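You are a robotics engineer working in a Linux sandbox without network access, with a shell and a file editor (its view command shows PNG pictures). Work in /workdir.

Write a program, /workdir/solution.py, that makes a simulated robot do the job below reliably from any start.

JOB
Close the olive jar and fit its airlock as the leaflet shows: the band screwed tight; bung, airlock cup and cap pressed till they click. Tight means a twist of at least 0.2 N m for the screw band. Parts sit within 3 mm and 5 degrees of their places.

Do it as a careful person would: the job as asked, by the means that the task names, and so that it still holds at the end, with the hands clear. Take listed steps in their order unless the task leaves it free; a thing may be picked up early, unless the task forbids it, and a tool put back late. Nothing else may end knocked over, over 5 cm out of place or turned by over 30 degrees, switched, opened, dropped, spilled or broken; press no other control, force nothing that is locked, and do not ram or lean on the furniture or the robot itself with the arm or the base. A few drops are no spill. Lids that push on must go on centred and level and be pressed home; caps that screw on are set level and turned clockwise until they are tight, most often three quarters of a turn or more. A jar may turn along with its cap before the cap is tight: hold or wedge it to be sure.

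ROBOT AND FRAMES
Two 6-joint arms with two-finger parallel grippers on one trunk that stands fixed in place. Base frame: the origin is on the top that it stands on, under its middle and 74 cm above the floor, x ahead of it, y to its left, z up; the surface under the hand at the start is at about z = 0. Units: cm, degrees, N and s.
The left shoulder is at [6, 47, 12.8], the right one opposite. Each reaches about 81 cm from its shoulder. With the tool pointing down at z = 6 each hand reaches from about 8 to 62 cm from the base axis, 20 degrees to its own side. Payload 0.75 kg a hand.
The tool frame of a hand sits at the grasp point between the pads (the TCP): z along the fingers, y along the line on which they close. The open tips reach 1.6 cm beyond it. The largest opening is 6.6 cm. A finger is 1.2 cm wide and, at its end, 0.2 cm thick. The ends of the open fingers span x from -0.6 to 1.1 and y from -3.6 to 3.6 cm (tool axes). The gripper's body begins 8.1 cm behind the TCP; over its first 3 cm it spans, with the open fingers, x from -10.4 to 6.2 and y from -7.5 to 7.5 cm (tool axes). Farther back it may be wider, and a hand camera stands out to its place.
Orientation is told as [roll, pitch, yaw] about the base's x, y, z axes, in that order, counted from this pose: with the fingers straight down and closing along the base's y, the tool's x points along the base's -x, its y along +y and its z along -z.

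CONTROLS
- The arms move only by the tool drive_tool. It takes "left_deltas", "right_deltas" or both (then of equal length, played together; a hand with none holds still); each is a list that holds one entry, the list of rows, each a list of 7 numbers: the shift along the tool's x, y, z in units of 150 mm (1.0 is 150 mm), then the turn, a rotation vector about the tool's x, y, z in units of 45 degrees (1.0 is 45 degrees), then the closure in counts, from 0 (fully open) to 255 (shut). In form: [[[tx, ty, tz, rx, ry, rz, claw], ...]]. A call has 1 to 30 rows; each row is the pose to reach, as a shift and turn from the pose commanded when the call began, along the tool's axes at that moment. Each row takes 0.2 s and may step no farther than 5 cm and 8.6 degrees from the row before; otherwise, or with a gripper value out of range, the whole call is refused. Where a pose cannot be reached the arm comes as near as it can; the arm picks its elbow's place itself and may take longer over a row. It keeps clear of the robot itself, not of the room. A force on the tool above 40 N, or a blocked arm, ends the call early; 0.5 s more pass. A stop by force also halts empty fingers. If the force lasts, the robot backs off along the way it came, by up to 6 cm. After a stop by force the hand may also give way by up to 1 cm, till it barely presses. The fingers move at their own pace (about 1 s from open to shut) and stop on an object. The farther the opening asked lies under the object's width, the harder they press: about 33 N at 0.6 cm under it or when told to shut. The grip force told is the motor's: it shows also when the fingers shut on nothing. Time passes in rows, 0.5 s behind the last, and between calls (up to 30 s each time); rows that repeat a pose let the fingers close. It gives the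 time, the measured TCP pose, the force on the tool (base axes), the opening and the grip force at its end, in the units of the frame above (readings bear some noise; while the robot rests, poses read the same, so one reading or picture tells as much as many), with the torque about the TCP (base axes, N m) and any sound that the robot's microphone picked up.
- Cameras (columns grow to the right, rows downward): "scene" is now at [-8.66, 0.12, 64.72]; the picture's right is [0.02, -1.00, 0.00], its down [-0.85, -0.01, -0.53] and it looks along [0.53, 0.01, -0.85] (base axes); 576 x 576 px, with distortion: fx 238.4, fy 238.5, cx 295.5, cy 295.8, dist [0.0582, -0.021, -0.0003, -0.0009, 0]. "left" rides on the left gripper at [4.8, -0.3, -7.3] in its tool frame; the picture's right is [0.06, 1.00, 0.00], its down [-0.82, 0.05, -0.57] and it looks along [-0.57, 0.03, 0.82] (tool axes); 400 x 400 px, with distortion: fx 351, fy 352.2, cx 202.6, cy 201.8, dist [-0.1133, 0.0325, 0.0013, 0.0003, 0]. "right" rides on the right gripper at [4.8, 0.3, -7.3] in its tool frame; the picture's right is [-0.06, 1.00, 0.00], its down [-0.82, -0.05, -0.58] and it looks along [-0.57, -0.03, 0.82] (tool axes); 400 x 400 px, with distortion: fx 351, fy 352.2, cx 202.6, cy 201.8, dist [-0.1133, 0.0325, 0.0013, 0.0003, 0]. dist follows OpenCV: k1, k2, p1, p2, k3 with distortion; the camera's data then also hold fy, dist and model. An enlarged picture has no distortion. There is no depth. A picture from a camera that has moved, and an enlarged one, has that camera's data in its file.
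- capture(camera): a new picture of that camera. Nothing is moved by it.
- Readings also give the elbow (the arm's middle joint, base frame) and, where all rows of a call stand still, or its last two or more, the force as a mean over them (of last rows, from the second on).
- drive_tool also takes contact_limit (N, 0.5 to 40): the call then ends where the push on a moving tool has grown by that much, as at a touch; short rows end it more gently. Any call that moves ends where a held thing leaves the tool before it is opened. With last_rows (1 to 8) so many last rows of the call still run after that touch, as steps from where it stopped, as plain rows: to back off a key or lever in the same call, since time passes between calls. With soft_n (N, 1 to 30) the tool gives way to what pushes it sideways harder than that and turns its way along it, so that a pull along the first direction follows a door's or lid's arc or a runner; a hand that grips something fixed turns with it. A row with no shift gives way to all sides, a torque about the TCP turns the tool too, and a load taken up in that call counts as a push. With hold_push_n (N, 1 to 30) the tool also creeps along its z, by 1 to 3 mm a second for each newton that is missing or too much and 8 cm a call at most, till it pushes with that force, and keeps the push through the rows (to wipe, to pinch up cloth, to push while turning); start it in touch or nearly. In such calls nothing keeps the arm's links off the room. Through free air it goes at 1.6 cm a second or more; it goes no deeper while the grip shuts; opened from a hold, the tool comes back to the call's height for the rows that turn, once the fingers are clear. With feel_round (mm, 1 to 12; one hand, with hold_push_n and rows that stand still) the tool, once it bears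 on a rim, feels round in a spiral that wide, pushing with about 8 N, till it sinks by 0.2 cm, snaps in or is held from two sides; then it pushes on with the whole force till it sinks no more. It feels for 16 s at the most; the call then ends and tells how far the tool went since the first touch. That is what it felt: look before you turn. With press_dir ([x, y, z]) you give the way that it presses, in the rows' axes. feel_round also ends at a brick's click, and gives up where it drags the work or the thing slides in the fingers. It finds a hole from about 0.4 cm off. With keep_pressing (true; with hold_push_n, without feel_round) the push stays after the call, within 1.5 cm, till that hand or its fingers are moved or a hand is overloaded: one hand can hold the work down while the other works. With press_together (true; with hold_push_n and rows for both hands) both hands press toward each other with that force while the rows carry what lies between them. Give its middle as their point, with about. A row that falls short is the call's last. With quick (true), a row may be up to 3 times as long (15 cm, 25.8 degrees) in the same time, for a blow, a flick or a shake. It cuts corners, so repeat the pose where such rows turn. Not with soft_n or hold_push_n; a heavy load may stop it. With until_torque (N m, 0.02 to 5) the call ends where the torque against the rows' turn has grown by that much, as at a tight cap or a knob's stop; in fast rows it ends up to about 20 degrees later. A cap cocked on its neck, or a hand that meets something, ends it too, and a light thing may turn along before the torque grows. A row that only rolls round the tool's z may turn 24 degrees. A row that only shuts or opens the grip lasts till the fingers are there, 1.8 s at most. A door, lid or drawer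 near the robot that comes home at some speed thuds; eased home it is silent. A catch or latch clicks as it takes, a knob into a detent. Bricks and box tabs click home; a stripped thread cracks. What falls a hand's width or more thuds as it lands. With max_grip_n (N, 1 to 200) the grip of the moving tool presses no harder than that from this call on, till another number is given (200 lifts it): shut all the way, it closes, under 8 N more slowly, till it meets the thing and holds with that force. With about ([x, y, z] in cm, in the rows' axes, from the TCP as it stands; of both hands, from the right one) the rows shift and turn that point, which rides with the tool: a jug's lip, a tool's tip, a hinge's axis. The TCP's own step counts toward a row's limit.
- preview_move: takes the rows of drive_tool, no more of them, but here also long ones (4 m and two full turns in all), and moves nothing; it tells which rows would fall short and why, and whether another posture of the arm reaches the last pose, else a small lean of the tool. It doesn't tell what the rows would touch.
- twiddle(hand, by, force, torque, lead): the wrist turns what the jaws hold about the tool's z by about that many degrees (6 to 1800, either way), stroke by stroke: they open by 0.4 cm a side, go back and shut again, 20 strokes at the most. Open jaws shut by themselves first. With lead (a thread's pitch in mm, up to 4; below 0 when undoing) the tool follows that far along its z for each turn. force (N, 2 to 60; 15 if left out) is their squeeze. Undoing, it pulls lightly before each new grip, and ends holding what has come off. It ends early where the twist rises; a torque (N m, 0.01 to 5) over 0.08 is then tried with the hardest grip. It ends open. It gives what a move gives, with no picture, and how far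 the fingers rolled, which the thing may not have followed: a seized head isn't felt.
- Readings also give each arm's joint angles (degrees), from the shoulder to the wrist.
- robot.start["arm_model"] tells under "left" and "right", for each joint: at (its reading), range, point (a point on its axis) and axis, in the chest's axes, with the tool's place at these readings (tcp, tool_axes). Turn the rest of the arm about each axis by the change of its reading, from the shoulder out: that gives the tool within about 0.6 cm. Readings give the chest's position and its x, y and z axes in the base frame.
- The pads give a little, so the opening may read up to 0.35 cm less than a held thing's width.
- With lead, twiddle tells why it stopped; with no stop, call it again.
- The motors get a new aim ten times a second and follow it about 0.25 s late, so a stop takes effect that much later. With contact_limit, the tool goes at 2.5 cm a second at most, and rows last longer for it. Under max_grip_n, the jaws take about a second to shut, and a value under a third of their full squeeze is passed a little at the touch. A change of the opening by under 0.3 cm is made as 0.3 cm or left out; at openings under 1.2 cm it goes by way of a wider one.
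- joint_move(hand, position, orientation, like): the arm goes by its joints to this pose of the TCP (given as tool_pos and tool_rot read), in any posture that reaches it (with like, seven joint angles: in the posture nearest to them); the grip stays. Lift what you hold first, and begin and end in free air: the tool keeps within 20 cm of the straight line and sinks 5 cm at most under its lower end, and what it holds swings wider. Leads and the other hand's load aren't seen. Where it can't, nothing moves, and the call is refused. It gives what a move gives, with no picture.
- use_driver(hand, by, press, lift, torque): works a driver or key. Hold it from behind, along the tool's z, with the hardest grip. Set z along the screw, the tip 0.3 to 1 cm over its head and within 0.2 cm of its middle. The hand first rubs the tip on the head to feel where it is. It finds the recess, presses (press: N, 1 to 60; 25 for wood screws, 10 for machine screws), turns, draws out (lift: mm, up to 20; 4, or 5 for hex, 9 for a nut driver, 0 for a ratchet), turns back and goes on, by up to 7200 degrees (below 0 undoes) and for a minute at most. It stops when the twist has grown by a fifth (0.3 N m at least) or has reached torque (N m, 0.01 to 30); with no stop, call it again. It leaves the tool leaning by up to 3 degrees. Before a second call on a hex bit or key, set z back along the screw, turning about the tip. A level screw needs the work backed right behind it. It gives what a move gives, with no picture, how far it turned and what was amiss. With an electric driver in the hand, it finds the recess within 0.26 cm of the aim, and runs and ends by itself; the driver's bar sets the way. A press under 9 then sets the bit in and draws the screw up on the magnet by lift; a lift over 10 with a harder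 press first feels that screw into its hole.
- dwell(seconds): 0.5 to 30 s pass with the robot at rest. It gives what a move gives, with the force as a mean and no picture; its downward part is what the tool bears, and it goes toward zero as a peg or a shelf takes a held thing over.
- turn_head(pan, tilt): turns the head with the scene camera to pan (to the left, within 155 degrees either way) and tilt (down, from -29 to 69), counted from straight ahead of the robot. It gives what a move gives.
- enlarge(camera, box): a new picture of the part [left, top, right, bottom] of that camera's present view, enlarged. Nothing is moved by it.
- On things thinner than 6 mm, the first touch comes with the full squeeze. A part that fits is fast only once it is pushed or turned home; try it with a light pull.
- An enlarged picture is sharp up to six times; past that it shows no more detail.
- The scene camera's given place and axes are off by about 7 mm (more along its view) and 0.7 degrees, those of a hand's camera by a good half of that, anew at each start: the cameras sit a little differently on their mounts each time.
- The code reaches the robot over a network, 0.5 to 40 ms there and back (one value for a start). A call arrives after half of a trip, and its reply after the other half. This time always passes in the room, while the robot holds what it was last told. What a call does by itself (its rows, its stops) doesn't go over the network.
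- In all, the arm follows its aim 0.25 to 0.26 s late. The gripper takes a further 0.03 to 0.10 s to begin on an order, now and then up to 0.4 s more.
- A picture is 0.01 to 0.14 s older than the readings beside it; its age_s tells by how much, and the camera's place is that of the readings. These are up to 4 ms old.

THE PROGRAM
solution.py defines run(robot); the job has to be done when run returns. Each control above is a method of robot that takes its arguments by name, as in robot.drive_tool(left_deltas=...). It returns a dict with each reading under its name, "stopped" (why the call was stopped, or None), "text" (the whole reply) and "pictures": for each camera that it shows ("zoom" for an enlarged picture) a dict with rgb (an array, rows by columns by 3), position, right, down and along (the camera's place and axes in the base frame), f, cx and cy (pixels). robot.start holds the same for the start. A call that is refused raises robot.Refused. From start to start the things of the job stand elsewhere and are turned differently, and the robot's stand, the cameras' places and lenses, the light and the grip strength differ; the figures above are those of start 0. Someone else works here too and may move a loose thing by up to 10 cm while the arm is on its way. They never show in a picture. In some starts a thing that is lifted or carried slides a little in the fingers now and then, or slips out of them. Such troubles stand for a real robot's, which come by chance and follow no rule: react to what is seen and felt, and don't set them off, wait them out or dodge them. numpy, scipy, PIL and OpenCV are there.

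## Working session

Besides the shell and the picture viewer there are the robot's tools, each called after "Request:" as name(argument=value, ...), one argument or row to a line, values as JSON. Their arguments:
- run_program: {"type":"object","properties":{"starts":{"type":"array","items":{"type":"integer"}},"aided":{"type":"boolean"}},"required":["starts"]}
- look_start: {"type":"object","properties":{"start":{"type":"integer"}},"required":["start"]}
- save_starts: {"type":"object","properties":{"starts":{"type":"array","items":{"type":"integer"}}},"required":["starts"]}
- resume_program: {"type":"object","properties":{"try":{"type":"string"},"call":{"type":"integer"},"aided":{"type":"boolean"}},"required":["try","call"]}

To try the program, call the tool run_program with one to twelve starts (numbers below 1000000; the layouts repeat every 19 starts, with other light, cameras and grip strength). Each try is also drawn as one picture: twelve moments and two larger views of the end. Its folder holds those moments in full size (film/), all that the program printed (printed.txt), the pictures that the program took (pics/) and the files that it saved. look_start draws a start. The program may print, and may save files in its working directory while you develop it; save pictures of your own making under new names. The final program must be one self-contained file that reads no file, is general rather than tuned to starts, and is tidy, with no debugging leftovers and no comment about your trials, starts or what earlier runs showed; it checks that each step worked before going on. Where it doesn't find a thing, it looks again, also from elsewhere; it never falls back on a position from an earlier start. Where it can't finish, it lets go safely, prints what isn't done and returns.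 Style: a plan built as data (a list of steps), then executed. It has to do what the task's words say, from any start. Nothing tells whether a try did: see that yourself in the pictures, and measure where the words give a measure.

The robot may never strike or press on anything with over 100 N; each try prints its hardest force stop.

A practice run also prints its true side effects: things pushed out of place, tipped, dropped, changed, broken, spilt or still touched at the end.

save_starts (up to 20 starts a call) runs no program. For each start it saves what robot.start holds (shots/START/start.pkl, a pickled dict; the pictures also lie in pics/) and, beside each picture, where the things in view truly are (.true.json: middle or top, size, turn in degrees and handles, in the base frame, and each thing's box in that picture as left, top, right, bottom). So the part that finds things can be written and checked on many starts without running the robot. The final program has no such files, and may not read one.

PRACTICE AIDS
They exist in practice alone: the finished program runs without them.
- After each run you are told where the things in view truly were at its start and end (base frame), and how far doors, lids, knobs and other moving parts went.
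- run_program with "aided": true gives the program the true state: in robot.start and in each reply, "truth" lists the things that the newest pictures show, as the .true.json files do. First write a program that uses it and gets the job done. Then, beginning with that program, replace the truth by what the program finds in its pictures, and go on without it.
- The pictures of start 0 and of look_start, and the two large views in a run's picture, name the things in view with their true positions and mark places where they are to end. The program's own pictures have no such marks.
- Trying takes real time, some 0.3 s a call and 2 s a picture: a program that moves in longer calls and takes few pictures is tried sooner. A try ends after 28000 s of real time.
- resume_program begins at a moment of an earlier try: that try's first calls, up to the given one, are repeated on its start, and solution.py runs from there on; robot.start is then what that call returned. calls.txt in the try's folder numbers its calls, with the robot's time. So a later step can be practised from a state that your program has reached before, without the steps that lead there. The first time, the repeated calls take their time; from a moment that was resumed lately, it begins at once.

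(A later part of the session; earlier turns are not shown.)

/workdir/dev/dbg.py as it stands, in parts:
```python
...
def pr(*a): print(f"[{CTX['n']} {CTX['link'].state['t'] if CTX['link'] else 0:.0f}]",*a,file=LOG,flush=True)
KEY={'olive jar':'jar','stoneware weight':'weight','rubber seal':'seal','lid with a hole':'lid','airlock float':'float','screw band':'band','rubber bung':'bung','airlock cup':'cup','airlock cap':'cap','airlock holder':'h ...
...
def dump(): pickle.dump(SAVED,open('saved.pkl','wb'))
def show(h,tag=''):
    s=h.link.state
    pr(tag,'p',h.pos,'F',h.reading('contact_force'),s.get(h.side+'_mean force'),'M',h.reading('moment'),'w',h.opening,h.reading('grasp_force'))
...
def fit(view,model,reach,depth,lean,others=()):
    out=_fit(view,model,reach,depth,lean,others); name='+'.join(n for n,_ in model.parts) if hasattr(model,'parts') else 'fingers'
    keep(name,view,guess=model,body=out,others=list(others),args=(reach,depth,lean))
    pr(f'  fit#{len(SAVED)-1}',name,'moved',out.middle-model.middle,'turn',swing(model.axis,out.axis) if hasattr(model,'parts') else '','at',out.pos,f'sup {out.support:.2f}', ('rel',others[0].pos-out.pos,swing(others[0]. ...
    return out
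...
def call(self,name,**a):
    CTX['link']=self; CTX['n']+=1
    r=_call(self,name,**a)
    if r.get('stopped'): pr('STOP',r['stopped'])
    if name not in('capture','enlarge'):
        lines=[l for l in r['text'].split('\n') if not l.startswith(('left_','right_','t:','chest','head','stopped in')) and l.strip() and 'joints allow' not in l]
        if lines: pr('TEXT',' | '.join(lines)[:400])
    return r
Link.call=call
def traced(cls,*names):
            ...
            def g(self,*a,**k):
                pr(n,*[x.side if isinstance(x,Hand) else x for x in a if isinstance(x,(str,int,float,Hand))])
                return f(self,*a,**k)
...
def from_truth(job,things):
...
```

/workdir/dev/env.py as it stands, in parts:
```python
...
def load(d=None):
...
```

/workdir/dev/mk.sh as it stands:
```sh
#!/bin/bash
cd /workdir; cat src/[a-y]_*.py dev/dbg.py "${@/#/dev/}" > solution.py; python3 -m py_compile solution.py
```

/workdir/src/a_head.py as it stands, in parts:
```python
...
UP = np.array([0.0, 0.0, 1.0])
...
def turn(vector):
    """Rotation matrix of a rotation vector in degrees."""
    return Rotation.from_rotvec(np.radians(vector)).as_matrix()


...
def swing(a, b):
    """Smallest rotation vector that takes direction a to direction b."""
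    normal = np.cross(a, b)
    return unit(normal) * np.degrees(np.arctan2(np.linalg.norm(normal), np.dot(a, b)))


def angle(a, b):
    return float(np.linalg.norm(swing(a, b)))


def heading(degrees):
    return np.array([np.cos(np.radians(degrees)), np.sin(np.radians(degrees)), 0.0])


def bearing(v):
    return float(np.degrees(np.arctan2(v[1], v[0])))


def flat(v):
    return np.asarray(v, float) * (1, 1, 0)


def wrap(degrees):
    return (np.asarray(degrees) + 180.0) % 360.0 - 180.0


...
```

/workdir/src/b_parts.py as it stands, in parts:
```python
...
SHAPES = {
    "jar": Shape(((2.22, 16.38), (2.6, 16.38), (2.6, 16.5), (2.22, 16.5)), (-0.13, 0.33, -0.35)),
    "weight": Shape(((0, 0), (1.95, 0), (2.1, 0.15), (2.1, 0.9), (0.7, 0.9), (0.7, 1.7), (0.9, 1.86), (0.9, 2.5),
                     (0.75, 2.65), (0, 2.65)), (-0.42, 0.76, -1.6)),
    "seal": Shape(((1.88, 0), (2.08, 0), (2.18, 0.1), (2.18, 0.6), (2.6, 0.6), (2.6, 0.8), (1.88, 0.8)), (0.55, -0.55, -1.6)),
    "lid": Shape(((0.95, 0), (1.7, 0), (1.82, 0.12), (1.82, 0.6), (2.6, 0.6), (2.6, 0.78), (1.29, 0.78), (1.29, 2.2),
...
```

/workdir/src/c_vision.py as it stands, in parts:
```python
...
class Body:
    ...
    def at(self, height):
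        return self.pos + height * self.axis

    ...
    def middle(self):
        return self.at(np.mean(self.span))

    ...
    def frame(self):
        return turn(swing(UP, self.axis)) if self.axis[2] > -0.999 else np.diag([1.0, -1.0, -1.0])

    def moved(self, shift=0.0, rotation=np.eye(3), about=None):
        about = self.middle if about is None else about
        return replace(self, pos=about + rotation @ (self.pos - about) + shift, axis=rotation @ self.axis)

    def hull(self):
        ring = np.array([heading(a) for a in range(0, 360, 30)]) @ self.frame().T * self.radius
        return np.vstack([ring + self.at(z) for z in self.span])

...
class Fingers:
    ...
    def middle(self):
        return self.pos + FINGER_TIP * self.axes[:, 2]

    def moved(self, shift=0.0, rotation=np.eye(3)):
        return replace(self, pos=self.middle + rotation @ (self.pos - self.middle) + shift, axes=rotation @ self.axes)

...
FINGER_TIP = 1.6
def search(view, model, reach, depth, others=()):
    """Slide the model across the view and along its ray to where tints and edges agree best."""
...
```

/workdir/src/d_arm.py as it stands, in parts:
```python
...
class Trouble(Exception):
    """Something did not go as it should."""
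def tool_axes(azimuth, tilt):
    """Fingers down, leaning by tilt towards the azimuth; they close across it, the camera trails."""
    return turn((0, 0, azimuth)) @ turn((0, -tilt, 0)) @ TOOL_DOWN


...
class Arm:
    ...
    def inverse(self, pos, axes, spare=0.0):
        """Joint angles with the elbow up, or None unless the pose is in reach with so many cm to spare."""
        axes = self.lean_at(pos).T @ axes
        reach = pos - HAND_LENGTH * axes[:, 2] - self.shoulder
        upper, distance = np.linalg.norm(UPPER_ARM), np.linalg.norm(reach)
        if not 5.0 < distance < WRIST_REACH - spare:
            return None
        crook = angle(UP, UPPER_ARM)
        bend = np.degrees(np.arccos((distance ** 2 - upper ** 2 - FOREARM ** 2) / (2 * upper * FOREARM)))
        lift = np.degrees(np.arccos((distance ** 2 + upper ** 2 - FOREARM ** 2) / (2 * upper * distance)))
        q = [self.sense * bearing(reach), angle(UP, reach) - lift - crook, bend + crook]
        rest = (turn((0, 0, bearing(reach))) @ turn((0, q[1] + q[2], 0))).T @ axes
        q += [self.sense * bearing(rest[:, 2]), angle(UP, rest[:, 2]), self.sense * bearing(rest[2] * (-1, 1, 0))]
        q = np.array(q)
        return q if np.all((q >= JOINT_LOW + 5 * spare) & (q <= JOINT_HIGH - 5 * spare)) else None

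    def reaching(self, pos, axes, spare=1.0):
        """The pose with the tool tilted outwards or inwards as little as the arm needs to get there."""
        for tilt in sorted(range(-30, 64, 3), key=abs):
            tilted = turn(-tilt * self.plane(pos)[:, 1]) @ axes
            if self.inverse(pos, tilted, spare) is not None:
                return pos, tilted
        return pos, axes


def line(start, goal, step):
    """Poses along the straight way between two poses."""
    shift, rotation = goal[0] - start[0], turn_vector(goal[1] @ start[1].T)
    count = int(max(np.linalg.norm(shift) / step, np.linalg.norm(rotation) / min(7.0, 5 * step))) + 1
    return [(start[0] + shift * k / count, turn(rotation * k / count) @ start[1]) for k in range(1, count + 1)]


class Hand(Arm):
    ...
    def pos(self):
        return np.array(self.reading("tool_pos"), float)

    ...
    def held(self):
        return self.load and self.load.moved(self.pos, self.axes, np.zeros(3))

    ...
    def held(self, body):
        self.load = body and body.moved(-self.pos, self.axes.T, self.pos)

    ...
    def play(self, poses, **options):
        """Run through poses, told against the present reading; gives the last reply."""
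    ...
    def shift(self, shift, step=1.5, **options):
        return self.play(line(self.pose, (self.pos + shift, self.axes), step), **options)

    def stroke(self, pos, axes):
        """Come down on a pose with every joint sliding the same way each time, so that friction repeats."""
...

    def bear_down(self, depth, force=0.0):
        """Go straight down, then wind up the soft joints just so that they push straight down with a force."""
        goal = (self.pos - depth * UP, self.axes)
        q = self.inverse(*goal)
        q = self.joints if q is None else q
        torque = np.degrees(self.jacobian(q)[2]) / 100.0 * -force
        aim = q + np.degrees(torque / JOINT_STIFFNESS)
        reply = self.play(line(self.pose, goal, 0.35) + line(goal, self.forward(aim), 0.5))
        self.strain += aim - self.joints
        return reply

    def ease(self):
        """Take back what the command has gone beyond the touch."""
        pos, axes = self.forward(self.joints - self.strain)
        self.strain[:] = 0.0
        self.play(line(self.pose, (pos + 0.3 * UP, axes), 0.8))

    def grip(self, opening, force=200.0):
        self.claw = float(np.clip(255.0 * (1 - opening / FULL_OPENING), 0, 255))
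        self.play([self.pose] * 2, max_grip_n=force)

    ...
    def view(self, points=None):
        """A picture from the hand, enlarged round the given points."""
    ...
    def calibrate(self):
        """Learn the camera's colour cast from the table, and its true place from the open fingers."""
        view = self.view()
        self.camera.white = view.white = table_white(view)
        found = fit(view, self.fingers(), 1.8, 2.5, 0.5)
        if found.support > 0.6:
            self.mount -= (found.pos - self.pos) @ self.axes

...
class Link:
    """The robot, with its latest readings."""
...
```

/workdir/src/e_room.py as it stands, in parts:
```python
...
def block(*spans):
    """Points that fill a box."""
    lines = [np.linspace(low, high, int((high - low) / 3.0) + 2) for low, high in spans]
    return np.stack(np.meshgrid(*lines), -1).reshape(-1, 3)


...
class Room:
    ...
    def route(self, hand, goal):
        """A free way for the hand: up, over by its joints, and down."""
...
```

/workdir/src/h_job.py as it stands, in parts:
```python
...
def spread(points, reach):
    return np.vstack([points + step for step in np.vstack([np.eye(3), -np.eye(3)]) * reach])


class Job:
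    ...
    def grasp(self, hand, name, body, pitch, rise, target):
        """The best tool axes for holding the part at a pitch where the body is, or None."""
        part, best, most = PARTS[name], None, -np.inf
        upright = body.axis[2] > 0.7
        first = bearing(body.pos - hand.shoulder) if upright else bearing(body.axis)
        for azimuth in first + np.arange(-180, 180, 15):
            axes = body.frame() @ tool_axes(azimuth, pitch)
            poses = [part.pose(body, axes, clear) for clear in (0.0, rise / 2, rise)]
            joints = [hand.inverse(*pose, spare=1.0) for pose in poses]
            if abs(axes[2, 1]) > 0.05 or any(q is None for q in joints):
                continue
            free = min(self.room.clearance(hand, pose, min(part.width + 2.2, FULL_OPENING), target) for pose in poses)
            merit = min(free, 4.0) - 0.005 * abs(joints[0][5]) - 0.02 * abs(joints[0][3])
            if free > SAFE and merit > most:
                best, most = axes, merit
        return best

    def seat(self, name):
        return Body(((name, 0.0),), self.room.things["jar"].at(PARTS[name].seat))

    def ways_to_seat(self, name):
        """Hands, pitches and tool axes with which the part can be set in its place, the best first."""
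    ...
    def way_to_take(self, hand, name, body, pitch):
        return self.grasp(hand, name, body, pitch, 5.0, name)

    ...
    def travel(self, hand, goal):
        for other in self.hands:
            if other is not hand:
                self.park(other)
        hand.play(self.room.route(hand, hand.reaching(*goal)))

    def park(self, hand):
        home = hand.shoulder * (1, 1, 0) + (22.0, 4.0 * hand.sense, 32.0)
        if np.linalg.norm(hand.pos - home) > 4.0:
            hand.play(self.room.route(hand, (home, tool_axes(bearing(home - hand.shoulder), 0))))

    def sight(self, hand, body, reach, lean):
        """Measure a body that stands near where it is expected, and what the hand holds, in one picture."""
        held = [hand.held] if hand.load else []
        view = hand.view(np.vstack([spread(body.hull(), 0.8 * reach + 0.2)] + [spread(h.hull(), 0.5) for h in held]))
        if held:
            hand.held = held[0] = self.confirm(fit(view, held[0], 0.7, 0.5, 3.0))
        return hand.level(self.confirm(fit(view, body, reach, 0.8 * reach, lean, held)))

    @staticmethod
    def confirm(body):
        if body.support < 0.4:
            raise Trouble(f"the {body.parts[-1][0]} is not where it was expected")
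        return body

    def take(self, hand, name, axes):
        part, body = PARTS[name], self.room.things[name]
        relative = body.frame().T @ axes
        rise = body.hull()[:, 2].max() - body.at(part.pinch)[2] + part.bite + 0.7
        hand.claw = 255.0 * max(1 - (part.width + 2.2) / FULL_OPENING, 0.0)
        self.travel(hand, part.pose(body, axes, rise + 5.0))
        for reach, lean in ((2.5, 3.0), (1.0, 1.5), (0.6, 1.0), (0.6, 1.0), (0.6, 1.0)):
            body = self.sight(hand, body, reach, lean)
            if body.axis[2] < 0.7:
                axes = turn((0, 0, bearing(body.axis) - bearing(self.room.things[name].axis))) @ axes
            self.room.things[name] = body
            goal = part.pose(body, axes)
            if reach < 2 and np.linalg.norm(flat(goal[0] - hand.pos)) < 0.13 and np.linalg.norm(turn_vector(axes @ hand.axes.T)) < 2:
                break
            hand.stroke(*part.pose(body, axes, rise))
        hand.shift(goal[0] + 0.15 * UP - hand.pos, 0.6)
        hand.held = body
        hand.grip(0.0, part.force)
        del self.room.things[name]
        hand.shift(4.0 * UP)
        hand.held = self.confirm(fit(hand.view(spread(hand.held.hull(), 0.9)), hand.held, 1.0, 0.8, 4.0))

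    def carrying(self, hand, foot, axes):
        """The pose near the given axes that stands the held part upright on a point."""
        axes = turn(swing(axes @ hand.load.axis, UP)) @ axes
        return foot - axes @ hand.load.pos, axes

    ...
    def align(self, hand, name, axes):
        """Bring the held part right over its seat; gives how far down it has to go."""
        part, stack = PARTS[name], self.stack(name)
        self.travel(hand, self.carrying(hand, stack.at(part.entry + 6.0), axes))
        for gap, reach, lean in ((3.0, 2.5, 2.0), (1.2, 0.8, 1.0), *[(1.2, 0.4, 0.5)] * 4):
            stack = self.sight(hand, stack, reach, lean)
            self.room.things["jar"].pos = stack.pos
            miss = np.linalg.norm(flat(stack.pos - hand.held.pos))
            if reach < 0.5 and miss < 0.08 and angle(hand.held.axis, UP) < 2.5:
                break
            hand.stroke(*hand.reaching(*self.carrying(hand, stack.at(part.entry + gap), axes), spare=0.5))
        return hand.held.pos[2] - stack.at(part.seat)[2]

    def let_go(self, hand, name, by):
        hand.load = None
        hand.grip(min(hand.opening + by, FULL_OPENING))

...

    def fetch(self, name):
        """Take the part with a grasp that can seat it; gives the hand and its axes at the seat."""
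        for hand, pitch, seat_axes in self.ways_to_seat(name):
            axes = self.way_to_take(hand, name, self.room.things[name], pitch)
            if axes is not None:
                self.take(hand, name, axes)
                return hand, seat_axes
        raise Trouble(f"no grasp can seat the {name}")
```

View /workdir/m1.png

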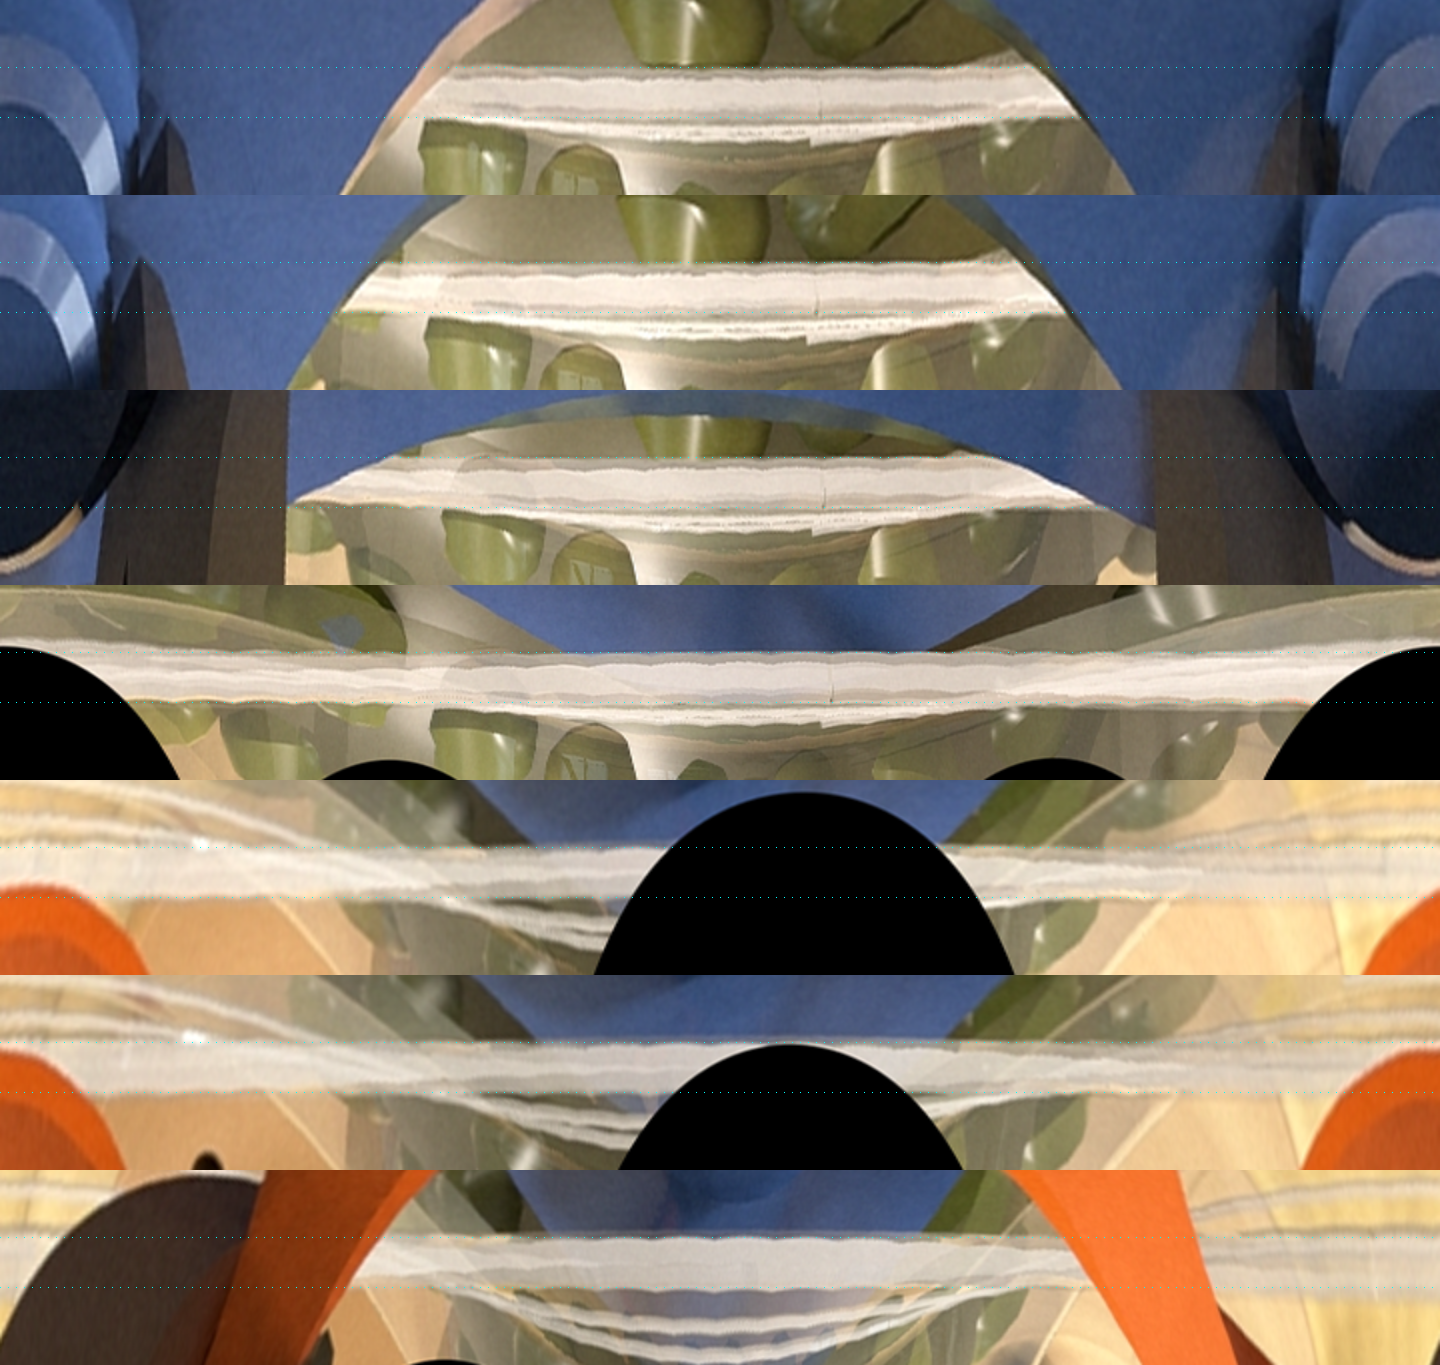

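```bash
cd /workdir; python3 - <<'EOF'
p='src/b_parts.py'; s=open(p).read()
s=s.replace('((2.22, 16.38), (2.6, 16.38), (2.6, 16.5), (2.22, 16.5))','((2.27, 16.49), (2.6, 16.49), (2.6, 16.5), (2.27, 16.5))')
open(p,'w').write(s)
p='src/d_arm.py'; s=open(p).read()
s=s.replace('''    def bear_down(self''','''    def settle(self, pos, axes, within):
        """Stroke until the reading is that near to the pose, sideways."""
        for _ in range(6):
            self.stroke(pos, axes)
            if np.linalg.norm(flat(pos - self.pos)) < within and abs(pos[2] - self.pos[2]) < 0.5:
                break
            within *= 1.15

    def bear_down(self''')
s=s.replace("def reaching(self, pos, axes, spare=1.0):","def reaching(self, pos, axes, spare=2.0):")
s=s.replace("JOINT_LOW + 5 * spare","JOINT_LOW + 3 * spare").replace("JOINT_HIGH - 5 * spare","JOINT_HIGH - 3 * spare")
open(p,'w').write(s)
p='src/h_job.py'; s=open(p).read()
s=s.replace("joints = [hand.inverse(*pose, spare=1.0) for pose in poses]","joints = [hand.inverse(*pose, spare=2.0) for pose in poses]")
s=s.replace('''        hand.play(self.room.route(hand, hand.reaching(*goal)))
''','''        high = hand.reaching(goal[0] + 2.0 * UP, goal[1])
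        hand.play(self.room.route(hand, high) + line(high, (goal[0], high[1]), 0.8))
''')
a=s.index("        for gap, reach, lean in ((3.0, 2.5, 2.0)"); b=s.index("        return hand.held.pos[2] - stack")
s=s[:a]+'''        for reach, lean in ((2.5, 2.0), (0.8, 1.0), (0.4, 0.5), (0.4, 0.5)):
            before = stack.at(part.entry)
            stack = self.sight(hand, stack, reach, lean)
            self.room.things["jar"].pos = stack.pos
            steady = reach < 2 and np.linalg.norm(flat(stack.at(part.entry) - before)) < 0.1
            hand.settle(*self.carrying(hand, stack.at(part.entry + (0.7 if steady else 1.6)), axes), 0.05 if steady else 0.2)
            if steady:
                break
'''+s[b:]
s=s.replace("stack.at(part.entry + 6.0), axes))","stack.at(part.entry + 5.0), axes))")
open(p,'w').write(s)
p='dev/dbg.py'; s=open(p).read()
s=s.replace("    return r\nLink.call",'''    if 'truth' in r and name in('capture','enlarge'):
        T={KEY[t['name']]:t for t in r['truth']}; CTX.setdefault('T',{}).update(T); J=CTX['T'].get('jar')
        if J:
            near=[f"{k} {np.array(t['centre'])-flat(J['centre'])} tilt {t['tilt']}"+(f" yaw {t['yaw']}" if k=='band' else '') for k,t in T.items() if t['centre'][2]>10]
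            if 'jar' in T and T['jar']['centre']+[T['jar']['yaw'],T['jar']['tilt']]!=CTX.get('J'): CTX['J']=T['jar']['centre']+[T['jar']['yaw'],T['jar']['tilt']]; near.append(f"JAR {CTX['J']}")
            near=[x for x in near if x not in CTX.get('near',[])]; CTX['near']=CTX.get('near',[])[-12:]+near
            if near: pr('   TRUE','; '.join(near))
    return r
Link.call''')
open(p,'w').write(s)
EOF
cat > dev/e6.py <<'EOF'
def check(job,h,name):
    b=job.seat(name); v=h.view(spread(b.hull(),1.0)); g=fit(v,b,0.8,0.8,4); pr('CHECK',name,g.pos-b.pos,swing(UP,g.axis)); return g
def side(job,h,name):
    o=[x for x in job.hands if x is not h][0]; b=h.held; az=bearing(b.pos-o.shoulder)
    job.park(o); o.play(job.room.route(o,(b.middle-heading(az)*13+UP*2,tool_axes(az,55)))); o.stroke(b.middle-heading(az)*7-UP*0.5,tool_axes(az,57))
    v=o.view(); g=search(v,b,3,3); v=o.view(spread(g.hull(),0.6)); fit(v,g,1,1.5,5)
    o.shift(-heading(az)*7); job.park(o)
def run(robot):
    job=Job(robot); from_truth(job,robot.start['truth'])
    try:
        for h in job.hands: job.park(h); h.calibrate()
        name='seal'
        h,axes=job.fetch(name); pr('load',h.load.pos,h.load.axis,'lean',h.lean)
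        job.travel(h,job.carrying(h,np.array([16.,5,22]),axes)); side(job,h,name)
        for k in range(5):
            depth=job.align(h,name,axes); p0=h.pos; show(h,f'aligned depth {depth:.2f}'); pr('miss',h.held.pos-job.seat(name).pos)
            h.bear_down(depth+0.1); pr('went',h.pos-p0,'short',depth+(h.pos-p0)[2])
            v=h.view(spread(h.held.hull(),1.2)); g=fit(v,h.held,0.7,0.5,5)
            if angle(g.axis,h.held.axis)>3: break
            h.ease(); h.shift(UP*3)
        h.ease(); job.let_go(h,name,0.8); h.shift(UP*3,1.0); g=check(job,h,name)
        # press with the finger tips
        low=bearing(g.axis) if angle(g.axis,UP)>2 else 0
        az=min([low+90,low-90],key=lambda a:abs(wrap(a-bearing(g.pos-h.shoulder)))); R=tool_axes(az,20)
        h.grip(4.2); p=g.at(0.8)-1.6*R[:,2]
        h.settle(p+UP*1.5,R,.1); h.settle(p+UP*1.5,R,.1); g=check(job,h,name)
        for F in (2,6,12):
            p0=h.pos; h.bear_down(p0[2]-p[2]+.3,F); show(h,f'pressed {F}'); h.ease(); h.settle(p+UP*1.5,R,.1); g=check(job,h,name)
        h.shift(UP*4); h.grip(6.6)
        job.room.stack_top=17
        name='cup'
        h,axes=job.fetch(name); pr('load',h.load.pos,h.load.axis,'lean',h.lean)
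        job.travel(h,job.carrying(h,np.array([16.,0,20]),axes)); h.view(spread(h.held.hull(),1)); side(job,h,name)
    except Exception: pr(traceback.format_exc())
    finally: dump()
EOF
dev/mk.sh e6.py
```

```text
(no output)
```

Request:
run_program(
  starts=[8],
  aided=true,
)

```text
start 8: the program ran to its end; ended at 105 s after 68 calls; force stops 0; side effects: none; picture: runs/009_start8/film.png
truly, at the start (base frame, cm): olive jar middle [27.6, -8.0, 8.3], turned -98.0 degrees; stoneware weight middle [12.9, 2.6, 1.3], turned 97.0 degrees; rubber seal middle [38.6, 0.1, 0.4], turned -93.0 degrees; lid with a hole middle [14.3, 29.9, 1.1], turned -12.0 degrees; airlock float middle [26.2, -34.2, 1.7], turned 27.0 degrees; screw band middle [38.4, 15.5, 0.9], turned 5.0 degrees; rubber bung middle [37.5, -32.8, 1.3], turned 27.0 degrees; airlock cup middle [45.3, -8.3, 1.8], turned 167.0 degrees; airlock cap middle [18.8, -21.5, 0.6], turned -34.0 degrees; airlock holder middle [35.5, -21.0, 1.1], turned -90.0 degrees
truly, at the end (base frame, cm): olive jar middle [27.6, -8.0, 8.3], turned -98.0 degrees; stoneware weight middle [12.9, 2.6, 1.3], turned 97.0 degrees; rubber seal middle [27.5, -8.1, 16.3], turned -46.0 degrees; lid with a hole middle [14.3, 29.9, 1.1], turned -12.0 degrees; airlock float middle [26.2, -34.2, 1.7], turned 27.0 degrees; screw band middle [38.4, 15.5, 0.9], turned 5.0 degrees; rubber bung middle [37.5, -32.8, 1.3], turned 27.0 degrees; airlock cup middle [45.3, -8.3, 1.8], turned 167.0 degrees; airlock cap middle [18.8, -21.5, 0.6], turned -34.0 degrees; airlock holder middle [35.5, -21.0, 1.1], turned -90.0 degrees
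```

```bash
cd /workdir; cat $(ls -d runs/* | tail -1)/log.txt
```

```text
[2 1]    TRUE JAR [27.6, -8.0, 8.3, -98.0, 0]
[2 1]   fit#0 fingers moved [ 0.22 -0.27 -0.6 ] turn  at [28.46 42.67 31.18] sup 0.97 
[4 4]   fit#1 fingers moved [-0.65  0.08 -0.14] turn  at [ 27.55 -42.69  31.71] sup 1.00 
[4 4] fetch seal
[4 4] take left seal
[6 10]    TRUE leaflet [40.3 21.3 13.3] tilt 0
[6 10]   fit#2 seal moved [ 0.14 -0.48  0.25] turn [-1.03 -0.83  0.  ] at [38.74 -0.39  0.25] sup 0.95 
[8 12]   fit#3 seal moved [ 0.06  0.01 -0.  ] turn [ 0.15 -0.11 -0.  ] at [38.68 -0.22  0.27] sup 0.97 
[10 15]   fit#4 seal moved [ 0.02  0.03 -0.04] turn [ 0.03 -0.   -0.  ] at [38.69 -0.2   0.23] sup 0.96 
[14 20]   fit#5 seal moved [ 0.08 -0.02  0.32] turn [-0.13 -0.04  0.  ] at [38.32  0.28  1.6 ] sup 0.94 
[14 20] load [ 0.19 -2.19  1.71] [-0.34 -0.   -0.94] lean [-0.24  1.25  0.  ]
[18 30]    TRUE seal [-11.7  13.6  23.2] tilt 4
[19 30]   fit#6 seal moved [-0.03  0.25  0.2 ] turn [ 0.79 -1.36  0.04] at [14.51  8.08 22.27] sup 0.30 
[21 36] align left seal
[23 38]    TRUE seal [ 0.   0.3 22.2] tilt 9
[23 38]   fit#7 seal moved [-0.01  0.03 -0.03] turn [-1.52 -1.19  0.06] at [27.57 -8.18 22.12] sup 0.93 
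[23 38]   fit#8 jar moved [-0.16 -0.34  0.22] turn [ 0.12 -0.16  0.  ] at [27.48 -8.3   0.22] sup 0.86 ('rel', array([ 0.09,  0.12, 21.9 ]), array([7.48, 3.27, 0.03]))
[26 43]    TRUE seal [-0.2  0.  18.8] tilt 1
[26 43]   fit#9 seal moved [ 0.02 -0.02 -0.03] turn [-0.04 -0.12  0.  ] at [27.43 -8.49 18.61] sup 0.93 
[26 43]   fit#10 jar moved [ 0.07 -0.1  -0.14] turn [ 0.08  0.74 -0.  ] at [27.28 -8.43  0.09] sup 0.87 ('rel', array([ 0.15, -0.06, 18.52]), array([ 0.36,  1.3 , -0.  ]))
[28 45]    TRUE seal [-0.1  0.  18.3] tilt 0
[28 45]   fit#11 seal moved [ 0.01 -0.01  0.03] turn [ 0.1   0.02 -0.  ] at [27.52 -8.49 18.06] sup 0.94 
[28 45]   fit#12 jar moved [ 0.   -0.01  0.04] turn [0.04 0.02 0.  ] at [27.53 -8.45  0.11] sup 0.85 ('rel', array([-0.02, -0.04, 17.95]), array([-0.1 , -0.17, -0.  ]))
[32 54] aligned depth 1.26 p [29.06 -6.91 18.96] F [1.1, -1.6, 2.9] [-0.2, 1.33, 3.06] M [0.21, 0.14, -0.01] w 0.7 22.0
[32 54] miss [-0.04 -0.02  1.26]
[33 56] went [ 0.05 -0.04 -0.57] short 0.6854777083017574
[34 56]    TRUE seal [ 0.  -0.1 16.9] tilt 1
[34 56]   fit#13 seal moved [-0.02  0.02 -0.01] turn [-0.02 -0.14  0.  ] at [27.55 -8.54 16.69] sup 0.92 
[36 58] align left seal
[38 60]    TRUE seal [ 0.1 -0.7 19.9] tilt 7
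[38 60]   fit#14 seal moved [-0.05 -0.   -0.01] turn [-0.07 -0.19  0.02] at [27.69 -9.14 19.72] sup 0.92 
[38 60]   fit#15 jar moved [-0.01  0.06  0.08] turn [-0.29 -0.19  0.  ] at [27.58 -8.49  0.19] sup 0.82 ('rel', array([ 0.11, -0.64, 19.52]), array([5.88, 2.73, 0.01]))
[41 65]    TRUE seal [ 0.   0.1 18.5] tilt 0
[41 65]   fit#16 seal moved [ 0.02  0.03 -0.02] turn [ 0.01 -0.11 -0.  ] at [27.6  -8.31 18.27] sup 0.93 
[41 65]   fit#17 jar moved [ 0.01 -0.04 -0.09] turn [0.34 0.1  0.  ] at [27.5  -8.33  0.1 ] sup 0.84 ('rel', array([ 0.1 ,  0.02, 18.17]), array([0.03, 0.17, 0.  ]))
[43 70] aligned depth 1.39 p [29.16 -6.91 19.11] F [1.4, -2.5, 4.1] [-0.2, 1.33, 3.06] M [0.26, 0.13, 0.01] w 0.7 22.4
[43 70] miss [ 0.03 -0.01  1.39]
[44 71] went [ 0.02 -0.09 -1.28] short 0.10911186422985963
[45 71]    TRUE seal [ 0.  -0.1 16.6] tilt 6
[45 71]   fit#18 seal moved [-0.    0.01  0.24] turn [-1.65  5.79 -0.04] at [27.56 -8.56 16.35] sup 0.90 
[46 72] let_go left seal 0.8
[49 75]   fit#19 seal moved [ 0.06 -0.12  0.43] turn [-1.64  5.31  0.  ] at [27.55 -8.58 16.44] sup 0.98 
[49 75] CHECK seal [ 0.02 -0.14  0.43] [-1.64  5.31  0.  ]
[53 82]   fit#20 seal moved [-0.01 -0.24  0.38] turn [-1.69  5.03  0.  ] at [27.48 -8.69 16.4 ] sup 0.98 
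[53 82] CHECK seal [-0.05 -0.25  0.39] [-1.69  5.03  0.  ]
[54 84] pressed 2 p [27.41 -8.23 18.7 ] F [-1.9, 4.5, 6.0] [0.82, -2.05, 1.02] M [-0.23, -0.04, -0.01] w 4.23 0.8
[58 89]    TRUE seal [ 0.  -0.1 16.4] tilt 2
[58 89]   fit#21 seal moved [-0.03 -0.27  0.19] turn [-1.94 -0.57  0.  ] at [27.5  -8.73 16.2 ] sup 0.98 
[58 89] CHECK seal [-0.03 -0.29  0.19] [-1.94 -0.57  0.  ]
[59 92] pressed 6 p [27.46 -8.13 18.66] F [1.0, -2.8, 9.8] [0.82, -2.05, 1.02] M [-0.19, -0.07, -0.04] w 4.23 0.1
[62 95]   fit#22 seal moved [-0.02 -0.29  0.17] turn [-2.01 -0.56  0.  ] at [27.51 -8.74 16.18] sup 0.97 
[62 95] CHECK seal [-0.02 -0.3   0.17] [-2.01 -0.56  0.  ]
[63 98] pressed 12 p [27.47 -8.15 18.58] F [5.3, -15.0, 20.8] [0.82, -2.05, 1.02] M [-0.05, -0.01, -0.06] w 4.23 0.1
[66 102]    TRUE seal [-0.1 -0.1 16.3] tilt 0
[66 102]   fit#23 seal moved [-0.07 -0.24  0.05] turn [ 0.28 -0.24  0.  ] at [27.46 -8.68 16.06] sup 0.98 
[66 102] CHECK seal [-0.07 -0.24  0.05] [ 0.28 -0.24  0.  ]
[68 105] fetch cup
[68 105] Traceback (most recent call last):
  File "solution.py", line 1049, in run
    h,axes=job.fetch(name); pr('load',h.load.pos,h.load.axis,'lean',h.lean)
           ~~~~~~~~~^^^^^^
  File "solution.py", line 1002, in g
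    return f(self,*a,**k)
  File "solution.py", line 961, in fetch
    raise Trouble(f"no grasp can seat the {name}")
<run_path>.Trouble: no grasp can seat the cup
```

```bash
cd /workdir; cat > src/g_plan.py <<'EOF'

# ---------------------------------------------------------------- the plan

@dataclass(frozen=True)
class Part:
    """How a part is held and where it belongs."""
    seat: float                 # height of its foot above the jar's when it is home
    entry: float                # the same where it first meets what lies below
    sits_on: tuple              # what the camera aims by
    pinch: float                # where the pads take it, above its foot
    width: float                # how wide it is there
    force: float                # the grip
    push: float = 0.0           # the push with which it is set in
    proud: float = 0.3          # how high it may still stand when it is let go
    aside: float = 0.0          # the pinch's distance from its axis
    bite: float = 0.4           # how far the finger tips pass the pinch
    pitches: tuple = (15, 20, 25, 30, 10, 5, 0)     # angles between its axis and the tool, the best first

    def pose(self, body, axes, clear=0.0):
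        """The TCP's pose for holding the body, raised by clear."""
        pinch = body.at(self.pinch) + self.aside * axes[:, 1]
        return pinch - (FINGER_TIP - self.bite) * axes[:, 2] + clear * UP, axes


PARTS = {
    "weight": Part(13.08, 16.5, ("jar",), 1.9, 1.8, 15.0, proud=0.6, pitches=(5, 10, 15, 0)),
    "seal": Part(15.9, 16.5, ("jar",), 0.75, 0.7, 8.0, push=6.0, proud=0.5, aside=2.24),
    "lid": Part(16.1, 16.7, ("seal",), 1.65, 2.58, 20.0, push=6.0),
    "band": Part(15.27, 18.3, ("seal", "lid"), 0.85, 6.0, 20.0, proud=1.2),
    "bung": Part(17.1, 18.3, ("lid", "band"), 1.9, 2.8, 6.0, push=6.0, proud=1.0),
    "cup": Part(17.9, 19.7, ("band", "bung"), 3.2, 3.6, 12.0, push=4.0, proud=1.2, bite=0.8, pitches=(55, 60)),
    "float": Part(19.9, 24.9, ("bung", "cup"), 3.1, 2.2, 8.0),
    "cap": Part(23.9, 24.9, ("bung", "cup"), 0.8, 4.18, 8.0, push=4.0, proud=0.8),
}

PLAN = [("put", "weight"), ("put", "seal"), ("put", "lid"), ("put", "band"), ("screw", "band"),
        ("put", "bung"), ("press", "bung"), ("put", "cup"), ("press", "cup"), ("put", "float"),
        ("put", "cap"), ("press", "cap")]

EOF
python3 - <<'EOF'
p='/workdir/src/h_job.py'; s=open(p).read()
s=s.replace('''            poses = [part.pose(body, axes, clear) for clear in (0.0, rise / 2, rise)]
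            joints = [hand.inverse(*pose, spare=2.0) for pose in poses]
            if abs(axes[2, 1]) > 0.05 or any(q is None for q in joints):
                continue
''','''            poses = [part.pose(body, axes, clear) for clear in (0.0, rise / 2, rise)]
            if abs(axes[2, 1]) > 0.05 or any(hand.inverse(*pose, spare=2.0) is None for pose in poses[::-2]):
                continue
            joints = [hand.inverse(*poses[0])]
''')
a=s.index("    def fetch(self")
s=s[:a]+'''    def free_spots(self, name):
        """Ways to lay the part on the table as it lies now, clear of everything, the roomiest first."""
        body = self.room.things[name]
        grid = block((10, 46), (-36, 36), (0, 0))[::2] + body.middle[2] * UP
        gaps = self.room.gaps(flat(grid), name)
        merit = np.minimum(gaps, 12.0) - 0.04 * np.linalg.norm(grid - body.middle, axis=1)
        for spot in grid[[i for i in np.argsort(-merit) if gaps[i] > 7.0]]:
            for yaw in range(0, 360, 360 if abs(body.axis[2]) > 0.7 else 45):
                yield body.moved(spot - body.middle, turn((0, 0, yaw)))

    def relay(self, name):
        """Move the part to where it can be taken with a grasp that seats it."""
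        body = self.room.things[name]
        pitches = [base + tilt for tilt in (0, 15, -15, 30, -30) for base in ((0,) if abs(body.axis[2]) > 0.7 else (90, -90))]
        givers = [(hand, pitch, self.way_to_take(hand, name, body, pitch)) for pitch in pitches for hand in self.hands]
        givers = [giver for giver in givers if giver[2] is not None]
        for taker, taker_pitch, _ in self.ways_to_seat(name) if givers else ():
            for spot in self.free_spots(name):
                if self.way_to_take(taker, name, spot, taker_pitch) is None:
                    continue
                for hand, pitch, axes in givers:
                    spot_axes = self.way_to_take(hand, name, spot, pitch)
                    if spot_axes is not None:
                        level = self.take(hand, name, axes)
                        return self.set_down(hand, name, spot.moved((level - spot.pos[2]) * UP), spot_axes)
        raise Trouble(f"no hand can bring the {name} within reach")

    def set_down(self, hand, name, spot, axes):
        pos, axes = self.carrying(hand, spot, axes)
        self.travel(hand, (pos + 4.0 * UP, axes))
        hand.settle(pos + 1.5 * UP, axes, 0.5)
        for _ in range(2):
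            hand.shift((pos[2] - 0.8 - hand.pos[2]) * UP, 0.3, contact_limit=5.0)
            if hand.pos[2] < pos[2] + 0.7:
                break
        self.room.things[name] = replace(hand.held, axis=spot.axis)
        self.let_go(hand, name, 2.2)
        hand.shift(6.0 * UP)

    def fetch(self, name):
        """Take the part with a grasp that can seat it; gives the hand and its axes at the seat."""
        for _ in range(3):
            for hand, pitch, seat_axes in self.ways_to_seat(name):
                axes = self.way_to_take(hand, name, self.room.things[name], pitch)
                if axes is not None:
                    self.take(hand, name, axes)
                    return hand, seat_axes
            self.relay(name)
        raise Trouble(f"no grasp can seat the {name}")
'''
s=s.replace('''    def carrying(self, hand, foot, axes):
        """The pose near the given axes that stands the held part upright on a point."""
        axes = turn(swing(axes @ hand.load.axis, UP)) @ axes
        return foot - axes @ hand.load.pos, axes''','''    @staticmethod
    def carrying(hand, body, axes, clear=0.0):
        """The pose near the given axes that brings the held part to where the body is, raised by clear."""
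        axes = turn(swing(axes @ hand.load.axis, body.axis)) @ axes
        return body.pos - axes @ hand.load.pos + clear * UP, axes''')
s=s.replace("self.carrying(hand, stack.at(part.entry + 5.0), axes)","self.carrying(hand, stack, axes, part.entry + 5.0)")
s=s.replace("self.carrying(hand, stack.at(part.entry + (0.7 if steady else 1.6)), axes)","self.carrying(hand, stack, axes, part.entry + (0.7 if steady else 1.6))")
s=s.replace('''hand.held, 1.0, 0.8, 4.0))
''','''hand.held, 1.0, 0.8, 4.0))
        return body.pos[2]
''')
s=s.replace("        relative = body.frame().T @ axes\n","")
s=s.replace("hand.shift(4.0 * UP)\n        hand.held","hand.shift(5.0 * UP)\n        hand.held")
open(p,'w').write(s)
EOF
cat > dev/e7.py <<'EOF'
def check(job,h,name,others=()):
    b=job.seat(name); v=h.view(spread(b.hull(),1.2)); g=fit(v,b,1.0,1.2,4); pr('CHECK',name,g.pos-b.pos,swing(UP,g.axis)); return g
def put(job,name):
    part=PARTS[name]; h,axes=job.fetch(name); pr('load',h.load.pos,h.load.axis,'lean',h.lean,'w',h.opening)
    for k in range(3):
        depth=job.align(h,name,axes); p0=h.pos; pr(f'depth {depth:.2f} miss',h.held.pos-job.seat(name).pos)
        if name=='band': h.shift(-UP*depth,0.3,contact_limit=4)
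        elif name=='float': h.bear_down(depth-2.3)
        else: h.bear_down(depth+0.1,part.push)
        pr('went',h.pos-p0,'short',round(depth+(h.pos-p0)[2],2)); show(h)
        h.ease()
        v=h.view(spread(h.held.hull(),1.2)); g=h.held=fit(v,h.held,0.7,0.5,5); pr('PROUD',g.pos-job.seat(name).pos,swing(UP,g.axis))
        if name=='float' or g.pos[2]-job.seat(name).pos[2]<part.proud: break
        h.shift(UP*3)
    return h
def tap(job,h,name,opening,forces):
    R=h.axes; top=job.seat(name).at(SHAPES[name].height); p=top-1.6*R[:,2]
    h.shift(UP*3.5); h.grip(opening); h.settle(p+UP*1.5,R,.15); g=check(job,h,name); p=p+flat(g.at(SHAPES[name].height)-top)
    for F in forces:
        h.settle(p+UP*1.5,R,.1); p0=h.pos; h.bear_down(p0[2]-p[2]+.2,F); show(h,f'pressed {F}'); pr('went',h.pos-p0); h.ease()
    h.settle(p+UP*2.5,R,.3); return check(job,h,name)
def screw(job):
    name='band'; part=PARTS[name]; b=job.seat(name).moved(UP*0.6)
    h=min(job.hands,key=lambda h:np.linalg.norm(h.shoulder-b.pos)); az=bearing(b.pos-h.shoulder); R=tool_axes(az,0)
    h.claw=0; job.travel(h,part.pose(b,R,6))
    for reach,lean in((2.5,2),(.8,1),(.5,1)):
        b=job.sight(h,b,reach,lean); h.settle(*part.pose(b,R,2.2),.1)
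    R=tool_axes(az+150,0); h.play(line(h.pose,(h.pos,tool_axes(az+75,0)),3)); h.play(line(h.pose,(h.pos,R),3)); h.settle(*part.pose(b,R,2.2),.1)
    b=job.sight(h,b,.8,1); h.settle(*part.pose(b,R,2.2),.06); h.bear_down(h.pos[2]-part.pose(b,R)[0][2]); h.grip(0,30); show(h,'gripped'); h.bear_down(0,5)
    for k in range(10):
        p,R=h.pose; r=h.play([(p-UP*.4*a/360,turn((0,0,-a))@R) for a in (6,12,18,24,30)],until_torque=.35); show(h,f'turn {30*k+30} q6 {h.joints[5]}'); h.view(spread(b.hull(),.5)) if k%3==0 else 0
        if r['stopped']: break
    h.ease(); h.grip(6.6); h.shift(UP*4); check(job,h,name)
    for k in range(2):
        R=tool_axes(az,0); h.play(line(h.pose,(h.pos,R),3)); b=job.sight(h,b,1.5,1); h.settle(*part.pose(b,R,2.2),.1);  b=job.sight(h,b,.8,1); h.settle(*part.pose(b,R,2.2),.06); h.bear_down(h.pos[2]-part.pose(b,R)[0][2])
        r=job.link.call('twiddle',hand=h.side,by=400,force=25,torque=.35,lead=4); pr(r['text'][:50]); show(h,'twiddled'); h.claw=0; h.grip(6.6); h.shift(UP*4); check(job,h,name)
def run(robot):
    job=Job(robot); from_truth(job,robot.start['truth'])
    try:
        for h in job.hands: job.park(h); h.calibrate()
        h=put(job,'weight'); job.let_go(h,'',0.6); h.shift(UP*7,1); check(job,h,'weight')
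        h=put(job,'seal'); job.let_go(h,'',0.8); tap(job,h,'seal',4.2,[12]); job.room.stack_top=16.7
        h=put(job,'lid'); job.let_go(h,'',1.0); h.settle(h.pos+UP*3,h.axes,.5); check(job,h,'lid'); job.room.stack_top=18.3
        h=put(job,'band'); job.let_go(h,'',1.0); h.settle(h.pos+UP*3,h.axes,.5); check(job,h,'band')
        screw(job)
        h=put(job,'bung'); job.let_go(h,'',1.0); tap(job,h,'bung',1.7,[10,20,30]); job.room.stack_top=19.7
        h=put(job,'cup'); job.let_go(h,'',1.5); h.settle(h.pos+UP*3,h.axes,.5); check(job,h,'cup')
    except Exception: pr(traceback.format_exc())
    finally: dump()
EOF
sed -i "s/if t\['centre'\]\[2\]>10\]/if t['centre'][2]>10 and k!='leaflet']/" dev/dbg.py
dev/mk.sh e7.py
```

```text
(no output)
```

Request:
run_program(
  starts=[8],
  aided=true,
)

```text
start 8: the program ran to its end; ended at 214 s after 134 calls; force stops 0; side effects: oj band is still touched; picture: runs/010_start8/film.png
truly, at the start (base frame, cm): olive jar middle [27.6, -8.0, 8.3], turned -98.0 degrees; stoneware weight middle [12.9, 2.6, 1.3], turned 97.0 degrees; rubber seal middle [38.6, 0.1, 0.4], turned -93.0 degrees; lid with a hole middle [14.3, 29.9, 1.1], turned -12.0 degrees; airlock float middle [26.2, -34.2, 1.7], turned 27.0 degrees; screw band middle [38.4, 15.5, 0.9], turned 5.0 degrees; rubber bung middle [37.5, -32.8, 1.3], turned 27.0 degrees; airlock cup middle [45.3, -8.3, 1.8], turned 167.0 degrees; airlock cap middle [18.8, -21.5, 0.6], turned -34.0 degrees; airlock holder middle [35.5, -21.0, 1.1], turned -90.0 degrees
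truly, at the end (base frame, cm):
```

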